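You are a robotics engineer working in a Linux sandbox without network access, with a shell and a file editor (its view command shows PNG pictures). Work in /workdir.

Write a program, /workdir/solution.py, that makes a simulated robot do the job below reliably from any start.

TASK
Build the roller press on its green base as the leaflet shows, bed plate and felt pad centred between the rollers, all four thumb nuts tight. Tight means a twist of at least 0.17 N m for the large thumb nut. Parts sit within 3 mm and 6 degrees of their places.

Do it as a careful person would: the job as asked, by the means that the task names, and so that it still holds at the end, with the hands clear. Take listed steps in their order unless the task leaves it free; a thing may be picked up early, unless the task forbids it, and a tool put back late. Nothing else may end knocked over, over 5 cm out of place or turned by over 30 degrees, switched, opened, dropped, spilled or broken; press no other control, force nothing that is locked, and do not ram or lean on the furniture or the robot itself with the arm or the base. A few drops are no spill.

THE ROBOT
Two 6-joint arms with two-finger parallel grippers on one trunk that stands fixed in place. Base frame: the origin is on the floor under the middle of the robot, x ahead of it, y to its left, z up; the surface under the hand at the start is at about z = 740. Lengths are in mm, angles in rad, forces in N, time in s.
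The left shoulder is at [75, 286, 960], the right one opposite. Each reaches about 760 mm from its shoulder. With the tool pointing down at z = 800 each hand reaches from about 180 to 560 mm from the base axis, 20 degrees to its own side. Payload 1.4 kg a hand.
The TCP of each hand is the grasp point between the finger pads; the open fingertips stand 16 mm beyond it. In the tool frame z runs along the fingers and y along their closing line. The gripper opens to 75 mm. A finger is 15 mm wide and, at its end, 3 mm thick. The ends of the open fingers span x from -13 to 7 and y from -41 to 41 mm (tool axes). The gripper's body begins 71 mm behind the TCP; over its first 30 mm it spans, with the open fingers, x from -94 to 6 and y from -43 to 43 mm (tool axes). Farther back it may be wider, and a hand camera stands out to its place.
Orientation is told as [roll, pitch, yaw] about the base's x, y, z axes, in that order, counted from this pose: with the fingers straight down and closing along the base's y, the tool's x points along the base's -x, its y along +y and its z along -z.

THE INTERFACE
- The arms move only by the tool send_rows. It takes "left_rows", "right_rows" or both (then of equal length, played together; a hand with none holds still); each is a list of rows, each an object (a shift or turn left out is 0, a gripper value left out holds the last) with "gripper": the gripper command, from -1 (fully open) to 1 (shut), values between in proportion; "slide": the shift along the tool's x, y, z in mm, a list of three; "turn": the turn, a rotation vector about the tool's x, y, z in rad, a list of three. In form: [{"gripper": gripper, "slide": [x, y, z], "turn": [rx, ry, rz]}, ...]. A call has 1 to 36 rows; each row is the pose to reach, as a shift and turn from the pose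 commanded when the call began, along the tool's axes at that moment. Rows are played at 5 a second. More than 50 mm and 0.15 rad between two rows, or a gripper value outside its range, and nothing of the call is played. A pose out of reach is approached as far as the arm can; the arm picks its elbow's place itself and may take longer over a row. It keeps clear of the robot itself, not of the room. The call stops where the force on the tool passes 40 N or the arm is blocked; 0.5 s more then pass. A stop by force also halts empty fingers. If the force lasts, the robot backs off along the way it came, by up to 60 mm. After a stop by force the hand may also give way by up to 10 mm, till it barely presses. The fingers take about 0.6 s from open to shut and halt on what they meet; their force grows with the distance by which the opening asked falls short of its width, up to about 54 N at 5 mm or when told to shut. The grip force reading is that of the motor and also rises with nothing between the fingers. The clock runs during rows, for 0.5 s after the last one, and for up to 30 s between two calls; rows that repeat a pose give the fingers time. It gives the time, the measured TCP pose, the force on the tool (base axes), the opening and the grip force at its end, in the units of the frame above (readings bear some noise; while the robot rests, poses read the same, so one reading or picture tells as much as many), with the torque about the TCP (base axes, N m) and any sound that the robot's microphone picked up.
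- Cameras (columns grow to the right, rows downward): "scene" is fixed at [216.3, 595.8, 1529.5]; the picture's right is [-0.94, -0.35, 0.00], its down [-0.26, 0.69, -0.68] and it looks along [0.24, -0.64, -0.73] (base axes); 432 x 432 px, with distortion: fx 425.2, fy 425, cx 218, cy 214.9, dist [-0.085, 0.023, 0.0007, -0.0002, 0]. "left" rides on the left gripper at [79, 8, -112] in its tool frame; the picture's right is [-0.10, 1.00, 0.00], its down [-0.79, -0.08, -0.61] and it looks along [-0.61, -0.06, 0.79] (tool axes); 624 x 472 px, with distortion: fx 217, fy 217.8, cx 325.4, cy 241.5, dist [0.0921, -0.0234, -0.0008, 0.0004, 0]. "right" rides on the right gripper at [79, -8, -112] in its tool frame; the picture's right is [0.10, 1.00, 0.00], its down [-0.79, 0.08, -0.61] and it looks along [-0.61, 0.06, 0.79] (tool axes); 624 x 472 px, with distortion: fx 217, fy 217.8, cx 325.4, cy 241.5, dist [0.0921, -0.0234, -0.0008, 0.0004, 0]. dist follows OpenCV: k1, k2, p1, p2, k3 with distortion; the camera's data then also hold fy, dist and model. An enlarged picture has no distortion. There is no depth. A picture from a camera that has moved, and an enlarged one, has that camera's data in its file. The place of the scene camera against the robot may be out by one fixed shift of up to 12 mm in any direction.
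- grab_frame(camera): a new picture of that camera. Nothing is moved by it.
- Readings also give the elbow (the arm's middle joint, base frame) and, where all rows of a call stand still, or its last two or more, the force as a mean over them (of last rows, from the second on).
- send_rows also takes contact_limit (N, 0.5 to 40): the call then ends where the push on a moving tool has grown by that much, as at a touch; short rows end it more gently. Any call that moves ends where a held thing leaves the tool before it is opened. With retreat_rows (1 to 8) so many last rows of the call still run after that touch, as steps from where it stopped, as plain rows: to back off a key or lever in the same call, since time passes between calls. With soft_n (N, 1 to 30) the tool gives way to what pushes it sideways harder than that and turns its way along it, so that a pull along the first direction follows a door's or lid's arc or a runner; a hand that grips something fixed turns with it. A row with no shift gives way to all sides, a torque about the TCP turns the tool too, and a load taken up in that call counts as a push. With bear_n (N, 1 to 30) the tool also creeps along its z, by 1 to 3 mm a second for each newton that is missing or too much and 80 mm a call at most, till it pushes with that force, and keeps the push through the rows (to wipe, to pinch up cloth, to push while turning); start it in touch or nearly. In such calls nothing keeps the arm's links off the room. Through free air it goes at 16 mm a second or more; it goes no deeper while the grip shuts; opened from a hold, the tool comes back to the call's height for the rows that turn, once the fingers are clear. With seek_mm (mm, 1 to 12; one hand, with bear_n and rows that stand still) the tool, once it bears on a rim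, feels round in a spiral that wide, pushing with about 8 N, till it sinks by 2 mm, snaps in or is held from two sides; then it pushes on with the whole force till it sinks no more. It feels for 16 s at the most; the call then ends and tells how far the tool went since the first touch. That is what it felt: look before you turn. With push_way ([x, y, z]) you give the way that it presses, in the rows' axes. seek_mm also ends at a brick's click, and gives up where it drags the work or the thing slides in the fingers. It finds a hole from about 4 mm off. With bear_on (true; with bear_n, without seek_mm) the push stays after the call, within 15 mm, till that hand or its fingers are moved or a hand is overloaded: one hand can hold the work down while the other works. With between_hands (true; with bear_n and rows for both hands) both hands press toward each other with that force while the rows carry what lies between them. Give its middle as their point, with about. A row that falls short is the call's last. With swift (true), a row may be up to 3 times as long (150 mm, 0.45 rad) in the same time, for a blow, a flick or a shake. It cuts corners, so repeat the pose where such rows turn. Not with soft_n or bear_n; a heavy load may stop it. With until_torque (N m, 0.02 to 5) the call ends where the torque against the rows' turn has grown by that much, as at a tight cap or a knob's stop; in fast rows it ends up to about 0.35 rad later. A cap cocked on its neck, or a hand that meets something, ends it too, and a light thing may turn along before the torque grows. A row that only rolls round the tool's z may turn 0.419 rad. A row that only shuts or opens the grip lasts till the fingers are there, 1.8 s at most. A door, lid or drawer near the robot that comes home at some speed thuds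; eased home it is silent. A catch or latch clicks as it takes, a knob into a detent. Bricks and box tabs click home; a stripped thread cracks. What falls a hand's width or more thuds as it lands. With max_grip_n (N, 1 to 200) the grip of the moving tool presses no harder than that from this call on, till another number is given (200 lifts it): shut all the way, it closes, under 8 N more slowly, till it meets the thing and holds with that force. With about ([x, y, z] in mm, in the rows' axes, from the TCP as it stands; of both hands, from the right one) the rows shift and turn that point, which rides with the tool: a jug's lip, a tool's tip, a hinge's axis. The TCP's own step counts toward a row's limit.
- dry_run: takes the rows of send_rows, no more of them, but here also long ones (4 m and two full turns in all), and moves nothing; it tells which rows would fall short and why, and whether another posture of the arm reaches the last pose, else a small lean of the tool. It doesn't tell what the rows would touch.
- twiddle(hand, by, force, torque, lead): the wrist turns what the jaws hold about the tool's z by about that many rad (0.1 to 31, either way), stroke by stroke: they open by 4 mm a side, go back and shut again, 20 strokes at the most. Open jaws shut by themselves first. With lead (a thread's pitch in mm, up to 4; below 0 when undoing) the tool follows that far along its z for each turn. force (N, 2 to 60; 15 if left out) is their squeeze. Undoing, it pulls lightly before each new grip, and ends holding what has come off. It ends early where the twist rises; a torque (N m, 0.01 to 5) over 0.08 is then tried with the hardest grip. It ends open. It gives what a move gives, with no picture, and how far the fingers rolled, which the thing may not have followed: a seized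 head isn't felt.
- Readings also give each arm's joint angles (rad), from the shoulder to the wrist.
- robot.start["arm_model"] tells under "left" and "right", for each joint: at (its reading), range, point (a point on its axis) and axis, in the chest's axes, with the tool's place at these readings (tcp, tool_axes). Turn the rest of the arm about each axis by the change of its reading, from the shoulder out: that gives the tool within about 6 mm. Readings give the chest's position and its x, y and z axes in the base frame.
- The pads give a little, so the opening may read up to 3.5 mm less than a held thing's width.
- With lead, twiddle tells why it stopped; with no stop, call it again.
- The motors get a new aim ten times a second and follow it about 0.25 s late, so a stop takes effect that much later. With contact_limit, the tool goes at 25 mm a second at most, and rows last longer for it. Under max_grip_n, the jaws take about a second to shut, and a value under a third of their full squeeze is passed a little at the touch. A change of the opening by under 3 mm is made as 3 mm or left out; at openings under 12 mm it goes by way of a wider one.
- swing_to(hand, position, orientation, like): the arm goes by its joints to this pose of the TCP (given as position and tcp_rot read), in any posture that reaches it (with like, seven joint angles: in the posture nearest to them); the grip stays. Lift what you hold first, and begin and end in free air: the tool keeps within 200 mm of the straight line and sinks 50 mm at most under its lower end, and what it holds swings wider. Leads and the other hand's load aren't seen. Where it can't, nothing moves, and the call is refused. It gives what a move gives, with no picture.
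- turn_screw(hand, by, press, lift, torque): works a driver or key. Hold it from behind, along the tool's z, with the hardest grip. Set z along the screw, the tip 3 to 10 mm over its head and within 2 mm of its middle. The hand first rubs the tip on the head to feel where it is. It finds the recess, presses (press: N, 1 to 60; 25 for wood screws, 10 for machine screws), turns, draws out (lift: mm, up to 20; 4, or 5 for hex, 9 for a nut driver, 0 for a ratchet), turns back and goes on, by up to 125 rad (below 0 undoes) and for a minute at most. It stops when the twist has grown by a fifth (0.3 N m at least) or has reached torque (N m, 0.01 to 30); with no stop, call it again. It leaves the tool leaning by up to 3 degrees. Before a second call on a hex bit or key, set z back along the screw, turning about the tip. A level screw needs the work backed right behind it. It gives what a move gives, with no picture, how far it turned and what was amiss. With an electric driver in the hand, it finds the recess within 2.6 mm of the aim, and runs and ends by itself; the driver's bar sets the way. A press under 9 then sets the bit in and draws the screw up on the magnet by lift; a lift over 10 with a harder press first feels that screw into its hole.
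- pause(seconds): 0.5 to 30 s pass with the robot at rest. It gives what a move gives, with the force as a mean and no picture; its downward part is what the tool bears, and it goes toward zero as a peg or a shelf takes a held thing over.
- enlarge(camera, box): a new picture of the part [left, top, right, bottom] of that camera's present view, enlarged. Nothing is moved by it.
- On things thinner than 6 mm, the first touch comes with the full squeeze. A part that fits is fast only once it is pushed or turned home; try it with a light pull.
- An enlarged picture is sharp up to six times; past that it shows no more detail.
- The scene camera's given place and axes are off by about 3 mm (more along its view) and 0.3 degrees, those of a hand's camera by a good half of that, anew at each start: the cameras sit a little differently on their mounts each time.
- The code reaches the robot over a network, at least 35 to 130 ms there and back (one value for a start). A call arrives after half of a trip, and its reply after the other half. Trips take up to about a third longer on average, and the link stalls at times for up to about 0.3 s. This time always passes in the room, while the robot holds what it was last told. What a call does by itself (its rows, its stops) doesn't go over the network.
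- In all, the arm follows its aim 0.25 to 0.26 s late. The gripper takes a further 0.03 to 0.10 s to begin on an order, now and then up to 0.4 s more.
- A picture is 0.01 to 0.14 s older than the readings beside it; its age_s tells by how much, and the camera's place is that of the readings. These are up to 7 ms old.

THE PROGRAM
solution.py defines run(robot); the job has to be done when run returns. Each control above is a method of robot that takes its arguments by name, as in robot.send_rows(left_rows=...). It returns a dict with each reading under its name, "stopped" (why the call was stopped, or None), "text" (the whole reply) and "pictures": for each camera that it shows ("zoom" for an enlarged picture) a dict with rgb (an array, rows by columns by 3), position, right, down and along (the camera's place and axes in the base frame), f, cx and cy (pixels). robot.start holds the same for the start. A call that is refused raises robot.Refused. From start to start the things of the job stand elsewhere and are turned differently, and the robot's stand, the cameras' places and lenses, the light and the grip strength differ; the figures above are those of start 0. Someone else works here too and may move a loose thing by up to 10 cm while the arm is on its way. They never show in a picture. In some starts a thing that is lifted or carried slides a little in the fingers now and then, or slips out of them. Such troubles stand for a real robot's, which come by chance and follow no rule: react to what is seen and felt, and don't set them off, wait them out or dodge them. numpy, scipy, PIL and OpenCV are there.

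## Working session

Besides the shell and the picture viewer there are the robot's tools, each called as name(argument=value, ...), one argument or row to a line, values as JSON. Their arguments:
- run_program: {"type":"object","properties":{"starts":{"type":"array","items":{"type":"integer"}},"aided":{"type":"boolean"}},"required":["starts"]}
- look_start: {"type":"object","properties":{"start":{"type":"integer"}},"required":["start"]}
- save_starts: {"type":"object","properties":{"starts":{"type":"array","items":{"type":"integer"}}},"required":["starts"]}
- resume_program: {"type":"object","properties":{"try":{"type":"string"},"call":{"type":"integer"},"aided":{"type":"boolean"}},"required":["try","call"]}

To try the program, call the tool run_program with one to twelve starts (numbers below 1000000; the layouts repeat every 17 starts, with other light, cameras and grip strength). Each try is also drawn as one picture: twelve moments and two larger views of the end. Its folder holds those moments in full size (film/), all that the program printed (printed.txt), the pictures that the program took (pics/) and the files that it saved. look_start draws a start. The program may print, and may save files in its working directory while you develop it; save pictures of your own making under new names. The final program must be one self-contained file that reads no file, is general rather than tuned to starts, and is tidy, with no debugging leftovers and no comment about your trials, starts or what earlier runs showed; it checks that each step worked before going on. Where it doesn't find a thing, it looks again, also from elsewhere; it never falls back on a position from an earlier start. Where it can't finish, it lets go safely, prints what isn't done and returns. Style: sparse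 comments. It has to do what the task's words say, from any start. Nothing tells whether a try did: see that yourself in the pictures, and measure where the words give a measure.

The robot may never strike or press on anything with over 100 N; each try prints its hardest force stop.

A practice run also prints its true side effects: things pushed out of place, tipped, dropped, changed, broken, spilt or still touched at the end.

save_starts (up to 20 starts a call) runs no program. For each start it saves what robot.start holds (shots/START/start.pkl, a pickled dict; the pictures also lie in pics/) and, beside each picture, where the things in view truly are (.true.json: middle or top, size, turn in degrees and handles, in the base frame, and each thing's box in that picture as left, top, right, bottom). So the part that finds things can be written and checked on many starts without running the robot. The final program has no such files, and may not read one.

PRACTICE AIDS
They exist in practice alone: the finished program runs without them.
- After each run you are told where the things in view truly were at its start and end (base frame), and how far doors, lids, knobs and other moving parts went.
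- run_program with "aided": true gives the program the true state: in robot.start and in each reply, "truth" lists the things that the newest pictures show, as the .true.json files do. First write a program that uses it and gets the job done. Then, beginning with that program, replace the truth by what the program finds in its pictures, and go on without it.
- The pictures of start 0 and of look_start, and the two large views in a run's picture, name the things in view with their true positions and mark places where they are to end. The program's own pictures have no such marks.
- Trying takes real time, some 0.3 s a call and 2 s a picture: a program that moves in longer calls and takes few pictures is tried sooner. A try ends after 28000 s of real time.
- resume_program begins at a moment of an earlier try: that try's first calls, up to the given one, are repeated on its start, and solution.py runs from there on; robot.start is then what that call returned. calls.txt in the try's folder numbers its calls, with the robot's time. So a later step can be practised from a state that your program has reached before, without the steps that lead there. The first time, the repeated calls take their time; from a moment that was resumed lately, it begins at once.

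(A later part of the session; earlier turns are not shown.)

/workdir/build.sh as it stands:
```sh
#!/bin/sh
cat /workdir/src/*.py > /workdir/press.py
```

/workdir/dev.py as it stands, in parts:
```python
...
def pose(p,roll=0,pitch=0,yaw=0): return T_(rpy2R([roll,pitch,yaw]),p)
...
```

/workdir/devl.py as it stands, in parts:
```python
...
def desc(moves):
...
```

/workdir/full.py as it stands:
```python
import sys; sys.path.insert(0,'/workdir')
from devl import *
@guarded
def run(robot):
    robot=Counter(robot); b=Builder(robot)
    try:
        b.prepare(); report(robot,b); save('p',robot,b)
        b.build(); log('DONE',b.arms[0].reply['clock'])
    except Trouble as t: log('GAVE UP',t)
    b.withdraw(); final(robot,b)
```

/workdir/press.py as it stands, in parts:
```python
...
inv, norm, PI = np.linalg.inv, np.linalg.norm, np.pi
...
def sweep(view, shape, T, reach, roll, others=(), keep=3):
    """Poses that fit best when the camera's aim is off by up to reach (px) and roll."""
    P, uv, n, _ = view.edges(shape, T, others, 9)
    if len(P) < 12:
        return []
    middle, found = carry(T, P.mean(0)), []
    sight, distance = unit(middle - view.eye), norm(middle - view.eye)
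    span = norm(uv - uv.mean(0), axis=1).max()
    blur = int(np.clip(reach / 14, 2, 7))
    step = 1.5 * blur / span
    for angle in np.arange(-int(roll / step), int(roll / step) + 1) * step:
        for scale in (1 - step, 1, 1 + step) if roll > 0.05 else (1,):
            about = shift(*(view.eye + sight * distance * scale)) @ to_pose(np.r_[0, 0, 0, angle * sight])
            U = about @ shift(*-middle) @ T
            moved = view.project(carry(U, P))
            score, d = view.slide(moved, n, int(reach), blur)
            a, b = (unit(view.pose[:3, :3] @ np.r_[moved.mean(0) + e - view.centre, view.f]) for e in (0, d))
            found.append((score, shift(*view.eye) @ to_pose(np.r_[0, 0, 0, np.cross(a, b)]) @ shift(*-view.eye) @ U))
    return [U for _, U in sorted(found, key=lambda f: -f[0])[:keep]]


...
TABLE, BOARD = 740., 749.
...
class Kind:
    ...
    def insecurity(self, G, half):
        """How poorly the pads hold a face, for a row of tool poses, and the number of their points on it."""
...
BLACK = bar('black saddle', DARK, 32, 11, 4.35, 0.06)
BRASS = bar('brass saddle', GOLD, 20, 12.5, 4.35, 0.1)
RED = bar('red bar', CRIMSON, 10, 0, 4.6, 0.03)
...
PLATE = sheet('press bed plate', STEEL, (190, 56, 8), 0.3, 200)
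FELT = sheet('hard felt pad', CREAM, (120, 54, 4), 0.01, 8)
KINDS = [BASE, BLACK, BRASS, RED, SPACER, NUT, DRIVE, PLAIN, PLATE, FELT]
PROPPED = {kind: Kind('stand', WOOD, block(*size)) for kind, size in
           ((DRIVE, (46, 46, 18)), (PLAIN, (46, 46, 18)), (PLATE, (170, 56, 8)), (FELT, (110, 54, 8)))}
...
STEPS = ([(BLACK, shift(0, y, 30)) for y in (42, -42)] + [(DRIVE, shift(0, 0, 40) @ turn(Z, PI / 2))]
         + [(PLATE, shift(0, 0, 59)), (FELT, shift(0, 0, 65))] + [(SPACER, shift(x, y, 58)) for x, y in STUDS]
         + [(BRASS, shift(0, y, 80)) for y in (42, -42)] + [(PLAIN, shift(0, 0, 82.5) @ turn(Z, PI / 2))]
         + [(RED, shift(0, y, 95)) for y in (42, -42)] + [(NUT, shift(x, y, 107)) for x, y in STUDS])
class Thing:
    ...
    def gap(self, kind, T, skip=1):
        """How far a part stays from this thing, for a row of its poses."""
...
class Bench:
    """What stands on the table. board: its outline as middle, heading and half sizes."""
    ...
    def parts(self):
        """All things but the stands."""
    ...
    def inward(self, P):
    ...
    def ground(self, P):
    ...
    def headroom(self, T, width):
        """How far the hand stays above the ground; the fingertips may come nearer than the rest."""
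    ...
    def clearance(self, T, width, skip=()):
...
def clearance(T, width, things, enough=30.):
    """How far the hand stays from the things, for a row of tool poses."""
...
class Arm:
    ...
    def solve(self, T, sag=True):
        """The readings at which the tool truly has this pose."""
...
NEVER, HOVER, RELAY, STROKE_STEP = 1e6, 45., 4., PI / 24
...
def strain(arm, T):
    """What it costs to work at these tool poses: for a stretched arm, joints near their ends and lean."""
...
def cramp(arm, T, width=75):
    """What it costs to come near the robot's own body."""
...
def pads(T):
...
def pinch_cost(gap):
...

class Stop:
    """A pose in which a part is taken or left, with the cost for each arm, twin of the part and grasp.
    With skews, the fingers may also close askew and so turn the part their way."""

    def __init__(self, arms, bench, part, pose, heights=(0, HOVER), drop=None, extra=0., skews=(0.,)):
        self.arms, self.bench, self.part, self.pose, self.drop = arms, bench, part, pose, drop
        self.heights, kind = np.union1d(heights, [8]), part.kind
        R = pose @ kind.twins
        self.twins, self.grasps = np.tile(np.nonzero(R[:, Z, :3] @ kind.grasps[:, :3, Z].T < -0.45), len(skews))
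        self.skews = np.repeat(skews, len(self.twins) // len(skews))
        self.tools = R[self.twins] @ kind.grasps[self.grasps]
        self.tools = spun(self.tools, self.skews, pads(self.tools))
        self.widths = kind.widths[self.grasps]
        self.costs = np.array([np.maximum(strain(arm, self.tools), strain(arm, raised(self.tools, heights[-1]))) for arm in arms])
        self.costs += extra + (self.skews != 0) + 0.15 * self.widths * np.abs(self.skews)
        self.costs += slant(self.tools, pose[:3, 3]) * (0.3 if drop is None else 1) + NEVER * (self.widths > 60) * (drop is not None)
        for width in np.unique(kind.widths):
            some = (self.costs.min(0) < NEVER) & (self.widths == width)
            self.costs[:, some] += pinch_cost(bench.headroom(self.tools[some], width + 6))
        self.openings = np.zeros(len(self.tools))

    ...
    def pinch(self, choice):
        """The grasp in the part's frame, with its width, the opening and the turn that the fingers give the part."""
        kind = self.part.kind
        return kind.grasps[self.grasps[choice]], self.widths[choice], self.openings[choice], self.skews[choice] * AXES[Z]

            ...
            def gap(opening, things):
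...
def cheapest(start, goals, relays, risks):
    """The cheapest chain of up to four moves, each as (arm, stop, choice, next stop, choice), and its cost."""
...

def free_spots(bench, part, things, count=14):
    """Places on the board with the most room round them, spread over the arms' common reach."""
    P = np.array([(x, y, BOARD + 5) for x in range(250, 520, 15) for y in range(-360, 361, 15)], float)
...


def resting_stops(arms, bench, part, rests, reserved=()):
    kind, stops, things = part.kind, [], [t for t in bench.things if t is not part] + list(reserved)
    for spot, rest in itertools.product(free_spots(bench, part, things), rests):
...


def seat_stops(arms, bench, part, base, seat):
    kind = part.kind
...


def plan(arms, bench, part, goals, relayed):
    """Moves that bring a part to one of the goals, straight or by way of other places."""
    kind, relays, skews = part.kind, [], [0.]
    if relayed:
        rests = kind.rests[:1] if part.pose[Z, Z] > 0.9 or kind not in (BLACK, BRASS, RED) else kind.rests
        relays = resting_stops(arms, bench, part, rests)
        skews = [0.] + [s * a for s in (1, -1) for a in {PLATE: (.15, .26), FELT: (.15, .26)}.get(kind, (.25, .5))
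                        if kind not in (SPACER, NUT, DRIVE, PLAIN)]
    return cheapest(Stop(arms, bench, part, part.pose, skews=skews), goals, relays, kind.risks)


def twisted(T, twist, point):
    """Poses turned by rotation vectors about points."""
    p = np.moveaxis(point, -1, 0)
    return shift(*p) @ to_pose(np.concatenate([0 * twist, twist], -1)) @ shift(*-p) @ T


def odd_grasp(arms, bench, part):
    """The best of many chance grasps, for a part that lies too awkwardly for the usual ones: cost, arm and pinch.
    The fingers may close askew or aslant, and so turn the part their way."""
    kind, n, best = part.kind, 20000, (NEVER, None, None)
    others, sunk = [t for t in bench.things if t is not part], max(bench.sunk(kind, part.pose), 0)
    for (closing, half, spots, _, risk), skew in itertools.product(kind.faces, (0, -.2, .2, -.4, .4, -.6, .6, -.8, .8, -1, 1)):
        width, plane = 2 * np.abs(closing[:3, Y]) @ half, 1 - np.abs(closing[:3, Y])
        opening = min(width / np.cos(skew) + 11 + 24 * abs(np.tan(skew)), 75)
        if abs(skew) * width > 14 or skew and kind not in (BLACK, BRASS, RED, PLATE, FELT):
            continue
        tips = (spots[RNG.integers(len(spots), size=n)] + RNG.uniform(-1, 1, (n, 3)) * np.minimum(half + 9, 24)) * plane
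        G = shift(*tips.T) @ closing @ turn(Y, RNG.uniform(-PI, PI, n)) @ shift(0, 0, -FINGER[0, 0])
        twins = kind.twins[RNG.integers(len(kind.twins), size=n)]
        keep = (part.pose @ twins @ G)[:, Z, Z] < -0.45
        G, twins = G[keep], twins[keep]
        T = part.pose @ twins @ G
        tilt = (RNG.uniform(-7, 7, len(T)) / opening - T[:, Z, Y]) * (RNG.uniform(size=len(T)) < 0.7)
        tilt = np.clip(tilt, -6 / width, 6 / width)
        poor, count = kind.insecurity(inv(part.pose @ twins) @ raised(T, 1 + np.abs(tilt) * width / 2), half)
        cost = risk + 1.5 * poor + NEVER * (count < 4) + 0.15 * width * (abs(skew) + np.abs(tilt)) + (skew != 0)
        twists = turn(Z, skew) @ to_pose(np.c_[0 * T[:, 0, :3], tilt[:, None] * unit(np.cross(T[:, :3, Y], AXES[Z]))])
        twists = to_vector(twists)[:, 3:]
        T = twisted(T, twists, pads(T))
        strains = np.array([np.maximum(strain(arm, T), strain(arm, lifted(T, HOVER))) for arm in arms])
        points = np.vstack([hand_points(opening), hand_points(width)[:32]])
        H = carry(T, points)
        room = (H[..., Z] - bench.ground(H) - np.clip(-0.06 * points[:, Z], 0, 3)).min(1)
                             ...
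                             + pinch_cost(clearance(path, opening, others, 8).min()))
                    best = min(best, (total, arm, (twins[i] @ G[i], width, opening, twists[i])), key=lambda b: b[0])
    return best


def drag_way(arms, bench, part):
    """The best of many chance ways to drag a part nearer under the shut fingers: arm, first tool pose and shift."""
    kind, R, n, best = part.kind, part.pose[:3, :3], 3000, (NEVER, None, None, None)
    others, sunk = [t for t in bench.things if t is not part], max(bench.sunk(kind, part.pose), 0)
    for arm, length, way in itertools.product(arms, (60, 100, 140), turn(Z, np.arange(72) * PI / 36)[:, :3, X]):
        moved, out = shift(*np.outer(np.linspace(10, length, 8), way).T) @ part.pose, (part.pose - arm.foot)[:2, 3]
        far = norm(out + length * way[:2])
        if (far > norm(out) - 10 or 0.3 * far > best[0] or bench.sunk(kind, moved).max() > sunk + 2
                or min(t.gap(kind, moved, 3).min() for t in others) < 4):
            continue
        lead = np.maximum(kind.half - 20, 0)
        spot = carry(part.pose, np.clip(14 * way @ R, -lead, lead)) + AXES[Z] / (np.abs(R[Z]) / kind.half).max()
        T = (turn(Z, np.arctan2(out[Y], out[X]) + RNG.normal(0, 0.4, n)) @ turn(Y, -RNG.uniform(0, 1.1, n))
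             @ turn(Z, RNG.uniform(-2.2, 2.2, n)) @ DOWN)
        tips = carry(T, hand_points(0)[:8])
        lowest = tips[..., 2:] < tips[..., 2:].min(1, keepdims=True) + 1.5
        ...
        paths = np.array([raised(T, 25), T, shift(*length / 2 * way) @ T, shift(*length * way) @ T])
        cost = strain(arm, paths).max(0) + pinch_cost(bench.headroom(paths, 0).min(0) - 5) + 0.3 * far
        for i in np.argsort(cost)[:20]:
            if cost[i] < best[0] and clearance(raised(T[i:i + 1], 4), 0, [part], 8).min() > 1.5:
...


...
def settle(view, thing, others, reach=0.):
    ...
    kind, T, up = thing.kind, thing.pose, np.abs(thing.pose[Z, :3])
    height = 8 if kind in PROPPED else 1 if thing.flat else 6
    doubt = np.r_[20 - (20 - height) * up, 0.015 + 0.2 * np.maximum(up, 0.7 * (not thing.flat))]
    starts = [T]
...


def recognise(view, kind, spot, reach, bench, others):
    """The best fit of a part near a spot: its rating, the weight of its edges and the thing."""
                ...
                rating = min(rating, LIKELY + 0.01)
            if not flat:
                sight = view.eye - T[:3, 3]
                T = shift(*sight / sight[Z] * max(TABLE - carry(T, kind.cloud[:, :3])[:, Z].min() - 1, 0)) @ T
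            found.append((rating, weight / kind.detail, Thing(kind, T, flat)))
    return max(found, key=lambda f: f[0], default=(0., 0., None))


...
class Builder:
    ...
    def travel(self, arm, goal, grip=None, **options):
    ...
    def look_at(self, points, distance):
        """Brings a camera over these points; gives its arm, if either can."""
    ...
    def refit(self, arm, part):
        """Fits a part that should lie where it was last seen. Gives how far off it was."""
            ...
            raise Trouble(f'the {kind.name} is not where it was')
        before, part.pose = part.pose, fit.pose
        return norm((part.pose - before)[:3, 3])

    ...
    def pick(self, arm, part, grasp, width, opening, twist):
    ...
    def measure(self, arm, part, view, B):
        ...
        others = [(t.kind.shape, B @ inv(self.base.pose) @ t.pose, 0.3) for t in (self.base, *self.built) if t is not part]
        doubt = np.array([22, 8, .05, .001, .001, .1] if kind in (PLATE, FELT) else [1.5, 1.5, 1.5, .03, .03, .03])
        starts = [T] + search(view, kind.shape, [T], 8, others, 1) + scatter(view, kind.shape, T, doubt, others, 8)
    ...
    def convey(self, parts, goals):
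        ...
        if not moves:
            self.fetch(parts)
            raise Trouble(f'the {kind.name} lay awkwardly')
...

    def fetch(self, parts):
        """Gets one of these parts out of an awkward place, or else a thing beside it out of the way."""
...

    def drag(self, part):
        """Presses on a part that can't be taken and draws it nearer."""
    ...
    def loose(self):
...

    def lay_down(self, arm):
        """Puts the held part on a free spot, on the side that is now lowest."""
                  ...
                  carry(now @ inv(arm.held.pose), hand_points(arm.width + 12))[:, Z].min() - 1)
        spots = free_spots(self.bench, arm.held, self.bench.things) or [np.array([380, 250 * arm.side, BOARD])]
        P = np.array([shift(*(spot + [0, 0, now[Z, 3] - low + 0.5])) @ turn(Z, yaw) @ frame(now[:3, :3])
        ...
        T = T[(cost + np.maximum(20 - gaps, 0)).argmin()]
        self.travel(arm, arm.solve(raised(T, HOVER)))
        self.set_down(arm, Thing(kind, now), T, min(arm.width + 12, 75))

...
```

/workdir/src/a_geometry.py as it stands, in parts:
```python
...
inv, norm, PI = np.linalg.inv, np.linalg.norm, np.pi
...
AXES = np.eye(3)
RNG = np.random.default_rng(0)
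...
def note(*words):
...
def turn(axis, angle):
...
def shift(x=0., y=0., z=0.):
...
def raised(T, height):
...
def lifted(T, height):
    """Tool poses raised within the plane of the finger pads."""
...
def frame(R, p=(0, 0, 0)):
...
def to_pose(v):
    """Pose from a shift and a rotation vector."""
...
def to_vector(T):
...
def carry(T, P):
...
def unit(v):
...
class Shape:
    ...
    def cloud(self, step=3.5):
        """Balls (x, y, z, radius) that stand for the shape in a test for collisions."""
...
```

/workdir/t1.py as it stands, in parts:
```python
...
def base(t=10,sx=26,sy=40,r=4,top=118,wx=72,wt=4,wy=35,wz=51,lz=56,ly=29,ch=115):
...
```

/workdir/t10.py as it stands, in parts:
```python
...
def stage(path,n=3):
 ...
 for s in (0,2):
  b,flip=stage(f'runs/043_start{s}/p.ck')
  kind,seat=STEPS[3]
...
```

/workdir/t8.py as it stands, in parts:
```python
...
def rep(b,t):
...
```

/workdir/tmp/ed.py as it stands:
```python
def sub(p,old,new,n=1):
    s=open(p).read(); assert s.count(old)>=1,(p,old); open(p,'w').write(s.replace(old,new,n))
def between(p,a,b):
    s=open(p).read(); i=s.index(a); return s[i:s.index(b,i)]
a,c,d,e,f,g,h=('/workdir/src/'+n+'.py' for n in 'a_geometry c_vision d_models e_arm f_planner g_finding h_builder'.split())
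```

```bash
cd /workdir; cp -r src tmp/src_ctx9a; cat > tmp/e1.py <<'E'
exec(open('tmp/ed.py').read())
# Stop with twists
sub(f,between(f,'class Stop:','        self.widths = kind.widths[self.grasps]'),'''def twisted(T, twist, point):
    """Poses turned by rotation vectors about points."""
    p = np.moveaxis(point, -1, 0)
    return shift(*p) @ to_pose(np.concatenate([0 * twist, twist], -1)) @ shift(*-p) @ T


def twists(T, skew, tilt):
    """Rotation vectors that turn the closing lines of these tool poses sideways and up."""
    up = tilt[:, None] * unit(np.cross(T[:, :3, Y], AXES[Z]))
    return to_vector(turn(Z, skew) @ to_pose(np.c_[0 * up, up]))[:, 3:]


def twist_cost(kind, G, width, skew, tilt):
    """What it costs that the fingers must turn a part their way; near its end it would escape."""
    needed = 9 / np.cos(skew) + width / 2 * np.abs(np.tan(skew)) + 2
    return 0.15 * width * (np.abs(skew) + np.abs(tilt)) + (skew != 0) * (1 + NEVER * (np.abs(pads(G)[:, X]) + needed > kind.half[X]))


class Stop:
    """A pose in which a part is taken or left, with the cost for each arm, twin of the part and grasp.
    turns: by how much the fingers may close askew and aslant."""

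    def __init__(self, arms, bench, part, pose, heights=(0, HOVER), drop=None, extra=0., turns=((0., 0.),)):
        self.arms, self.bench, self.part, self.pose, self.drop = arms, bench, part, pose, drop
        self.heights, kind = np.union1d(heights, [8]), part.kind
        R = pose @ kind.twins
        self.twins, self.grasps = np.tile(np.nonzero(R[:, Z, :3] @ kind.grasps[:, :3, Z].T < -0.45), len(turns))
        self.skews, tilts = np.repeat(turns, len(self.twins) // len(turns), 0).T
        T = R[self.twins] @ kind.grasps[self.grasps]
        self.twists = twists(T, self.skews, tilts)
        self.tools = twisted(T, self.twists, pads(T))
''')
sub(f,"        self.costs += extra + (self.skews != 0) + 0.15 * self.widths * np.abs(self.skews)\n",
"""        self.costs += extra + twist_cost(kind, kind.grasps[self.grasps], self.widths, self.skews, tilts)
        some = tilts != 0
        higher = raised(T[some], 1 + np.abs(tilts * self.widths)[some] / 2)
        self.costs[:, some] += NEVER * (kind.insecurity(inv(R[self.twins[some]]) @ higher, kind.half)[1] < 8)
""")
sub(f,"self.skews[choice] * AXES[Z]","self.twists[choice]")
sub(f,between(f,'def plan(','def odd_grasp'),'''def plan(arms, bench, part, goals, relayed):
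    """Moves that bring a part to one of the goals, straight or by way of other places."""
    kind, relays, turns = part.kind, [], [(0., 0.)]
    if relayed:
        rests = kind.rests[:1] if part.pose[Z, Z] > 0.9 or kind not in BARS else kind.rests
        relays = resting_stops(arms, bench, part, rests)
        if kind in BARS:
            turns = [(skew, 0.) for skew in (0, -.25, .25, -.5, .5)]
        elif kind in SHEETS:
            turns = list(itertools.product((0, -.12, .12, -.2, .2, -.26, .26), (0, -.08, .08) if kind is PLATE else (0,)))
    return cheapest(Stop(arms, bench, part, part.pose, turns=turns), goals, relays, kind.risks)


''')
sub(f,"(0, -.2, .2, -.4, .4, -.6, .6, -.8, .8, -1, 1)","np.arange(-4, 5) / 5")
sub(f,"skew and kind not in (BLACK, BRASS, RED, PLATE, FELT)","skew and kind not in BARS + SHEETS")
sub(f,between(f,"        cost = risk + 1.5 * poor","        strains = np.array"),"""        cost = risk + 1.5 * poor + NEVER * (count < 4) + twist_cost(kind, G, width, skew, tilt) + 10 * max(abs(skew) - 0.6, 0)
        twist = twists(T, skew, tilt)
        T = twisted(T, twist, pads(T))
""")
sub(f,"opening, twists[i])","opening, twist[i])")
sub(f,"kind, stops, things = part.kind, [], [t for t in bench.things if t is not part] + list(reserved)",
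 "kind, stops, things = part.kind, [], [t for t in bench.things if t is not part or t.kind in PROPPED] + list(reserved)")
sub(f,"def free_spots(bench, part, things, count=14):","def free_spots(bench, part, things, count=14):")
sub(f,"def seat_stops(",'''def free_place(arm, bench, pose, avoid=()):
    """The tool pose at which the held part, lying as in this pose over the origin, has most room on the board."""
    kind, n, things = arm.held.kind, 8000, bench.things + list(avoid)
    P = shift(RNG.uniform(250, 560, n), RNG.uniform(-420, 480, n)) @ turn(Z, RNG.uniform(-PI, PI, n)) @ pose
    T = P @ inv(arm.held.pose)
    cost = sum(strain(arm, U) for U in (T, raised(T, HOVER))) + 0.01 * np.abs(P[:, X, 3] - 400)
    cost += np.maximum(8 - bench.inward(carry(P, kind.corners)).min(1), 0) * min(1, 20 / kind.radius)
    P, T, cost = (c[np.argsort(cost)[:1500]] for c in (P, T, cost))
    gaps = np.array([t.gap(kind, P, 5) for t in things])
    cost += 0.1 * np.maximum([[35 + 25 * (t.kind in PROPPED)] for t in things] - gaps, 0).max(0) + 4 * np.maximum(8 - gaps.min(0), 0)
    T, cost = (c[np.argsort(cost)[:150]] for c in (T, cost))
    cost += 4 * np.maximum(8 - clearance(T, min(arm.width + 12, 75), bench.things), 0) + cramp(arm, T) + cramp(arm, raised(T, HOVER))
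    return T[cost.argmin()]


def seat_stops(''')
sub(d,"PROPPED = {","BARS, SHEETS = [BLACK, BRASS, RED], [PLATE, FELT]\nPROPPED = {")
# builder
sub(h,between(h,"        spots = free_spots(self.bench, arm.held","        self.travel(arm, arm.solve(raised(T, HOVER)))\n        self.set_down"),
"        T = free_place(arm, self.bench, frame(now[:3, :3], [0, 0, BOARD + now[Z, 3] - low + 0.5]), avoid)\n")
sub(h,"def lay_down(self, arm):","def lay_down(self, arm, avoid=()):")
sub(h,"self.fetch(parts)","self.fetch(parts[RNG.integers(len(parts))], goals)")
sub(h,between(h,"    def fetch(self, parts):","    def drag("),'''    def fetch(self, part, goals):
        """Gets a part out of an awkward place, or a thing beside it out of the way."""
        arm = self.look_at(carry(part.pose, part.kind.corners), 120 + 100 * (1 + (part.kind in PROPPED)))
        if arm and self.refit(arm, part) > 5:
            return
        gaps = {t: t.gap(part.kind, part.pose, 3) for t in self.loose() if t.kind not in PROPPED and t is not part}
        beside = sorted((t for t in gaps if gaps[t] < 70), key=gaps.get)
        bare = Bench([t for t in self.bench.things if t not in beside], self.bench.board, self.bench.half)
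        things = [part] + [t for t in beside if gaps[t] < 30]
        for _, start, choice, _, _ in plan(self.arms, bare, part, goals(part), True)[1][:1] if beside else ():
            T = lifted(start.tools[choice], start.heights)
            things.insert(0, min(beside, key=lambda t: min(clearance(T, start.openings[choice], [t]).min(), gaps[t])))
        for thing in things:
            cost, arm, pinch = odd_grasp(self.arms, self.bench, thing)
            if cost < 14:
                note(' fetch', thing.kind.name, cost, arm.name, pinch[1:], pads(pinch[0]), np.degrees(np.arccos(-(thing.pose @ pinch[0])[Z, Z])))
                self.pick(arm, thing, *pinch)
                return self.lay_down(arm, [thing])
        self.drag(part)

''')
sub(h,"before, part.pose = part.pose, fit.pose\n","before, part.pose = part.pose, grounded(view, self.bench, Thing(kind, fit.pose, part.flat))\n")
s=open(h).read().replace("in (PLATE, FELT)","in SHEETS"); open(h,'w').write(s)
# grounding
sub(g,"    height = 8 if kind in PROPPED else 1 if thing.flat else 6\n","    height = 8 if kind in PROPPED and T[Z, 3] > BOARD + kind.half[Z] + 1 else 1 if thing.flat else 6\n")
sub(g,between(g,"            if not flat:\n                sight","            found.append"),"")
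sub(g,"found.append((rating, weight / kind.detail, Thing(kind, T, flat)))","found.append((rating, weight / kind.detail, Thing(kind, grounded(view, bench, Thing(kind, T, flat)), flat)))")
sub(g,"def recognise(",'''def grounded(view, bench, thing):
    """The pose of a leaning or sunken thing, slid along the line of sight till it stands on the ground."""
    P = carry(thing.pose, thing.kind.cloud[:, :3]) - thing.kind.cloud[:, 3:] * AXES[Z]
    foot, sight = P[P[:, Z].argmin()], view.eye - thing.pose[:3, 3]
    aloft = foot[Z] - (BOARD if bench.inward(foot) > 8 else TABLE)
    slide = aloft < 1.5 if thing.kind in PROPPED else not thing.flat and aloft < 5
    return shift(*-aloft * slide * sight / sight[Z]) @ thing.pose


def recognise(''')
E
python tmp/e1.py && ./build.sh && grep -n "^def frame" -A8 src/a_geometry.py && grep -n "^def turn" -A12 src/a_geometry.py && grep -n "^def shift" -A8 src/a_geometry.py; cat > t11.py <<'E'
from devl import *
from t10 import stage
from t8 import rep
for s in (0,2):
  b,flip=stage(f'runs/043_start{s}/p.ck')
  for kind,seat in STEPS[3:5]:
    t=[t for t in b.loose() if t.kind is kind][0]
    for rel in (False,True):
        t0=time.process_time()
        g=seat_stops(b.arms,b.bench,t,b.base.pose,flip@seat)
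        c,m=plan(b.arms,b.bench,t,g,rel); print(s,kind.name,t.pose[:3,3].round(),rel,round(c,1),desc(m),m and m[0][1].pinch(m[0][2])[1:],round(time.process_time()-t0,1))
    b.built[t]=flip@seat; t.pose=b.base.pose@flip@seat
for s in (13,14,15):
    b,flip=stage(f'runs/043_start{s}/p.ck',12)
    for t in [t for t in b.loose() if t.kind is RED and t.pose[X,3]>600]:
        c,m=plan(b.arms,b.bench,t,seat_stops(b.arms,b.bench,t,b.base.pose,flip@STEPS[12][1]),True); print(s,c,desc(m))
        rep(b,t);rep(b,t)
E
python t11.py
```

```text
75:def frame(R, p=(0, 0, 0)):
76-    T = shift(*p)
77-    T[:3, :3] = R
78-    return T
79-
80-
81-def to_pose(v):
82-    """Pose from a shift and a rotation vector."""
83-    v = np.asarray(v, float)
41:def turn(axis, angle):
42-    angle = np.asarray(angle, float)
43-    T = np.zeros(angle.shape + (4, 4))
44-    i, j = (axis + 1) % 3, (axis + 2) % 3
45-    T[..., axis, axis] = T[..., 3, 3] = 1
46-    T[..., i, i] = T[..., j, j] = np.cos(angle)
47-    T[..., j, i] = np.sin(angle)
48-    T[..., i, j] = -T[..., j, i]
49-    return T
50-
51-
52-def shift(x=0., y=0., z=0.):
53-    p = np.stack(np.broadcast_arrays(x, y, z), -1)
52:def shift(x=0., y=0., z=0.):
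53-    p = np.stack(np.broadcast_arrays(x, y, z), -1)
54-    T = np.zeros(p.shape[:-1] + (4, 4)) + np.eye(4)
55-    T[..., :3, 3] = p
56-    return T
57-
58-
59-def raised(T, height):
60-    return shift(0, 0, height) @ T
0 press bed plate [ 624. -266.  759.] False 1000000.0  [] 0.0
0 press bed plate [ 624. -266.  759.] True 18.0 r w56 50°/0.63>50°/1.78 (np.float64(56.0), np.float64(75.0), array([-0.009, -0.08 , -0.26 ])) 2.2
0 hard felt pad [ 532. -243.  757.] False 9.9 r w54 30°/1.16>30°/1.49 d10 (np.float64(54.0), np.float64(75.0), array([0., 0., 0.])) 2.7
0 hard felt pad [ 532. -243.  757.] True 9.9 r w54 30°/1.16>30°/1.49 d10 (np.float64(54.0), np.float64(75.0), array([0., 0., 0.])) 3.1
2 press bed plate [ 627. -212.  760.] False 1000000.0  [] 0.0
2 press bed plate [ 627. -212.  760.] True 14.7 r w56 50°/0.81>50°/1.79 (np.float64(56.0), np.float64(75.0), array([-0.009, -0.08 , -0.26 ])) 1.9
2 hard felt pad [ 535. -189.  757.] False 9.8 r w54 31°/1.19>30°/1.49 d10 (np.float64(54.0), np.float64(75.0), array([0., 0., 0.])) 2.4
2 hard felt pad [ 535. -189.  757.] True 9.8 r w54 31°/1.19>30°/1.49 d10 (np.float64(54.0), np.float64(75.0), array([0., 0., 0.])) 3.0
13 1000000.0 
red bar [644. -31. 744.] 7.5 right w 14.0 44 [ 0.   0.  -0.6] lean 47 [ 0.33  1.21  0.99  0.19 -0.37 -0.38] [-8.  0.  4.] 1.5
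red bar [644. -31. 744.] 8.1 right w 14.0 44 [ 0.   0.  -0.6] lean 44 [ 0.35  1.25  0.88  0.3  -0.34 -0.39] [-4.  0.  3.] 1.5
14 1000000.0 
red bar NONE 1.4
red bar NONE 1.4
15 1000000.0 
red bar NONE 1.5
red bar NONE 1.5
```

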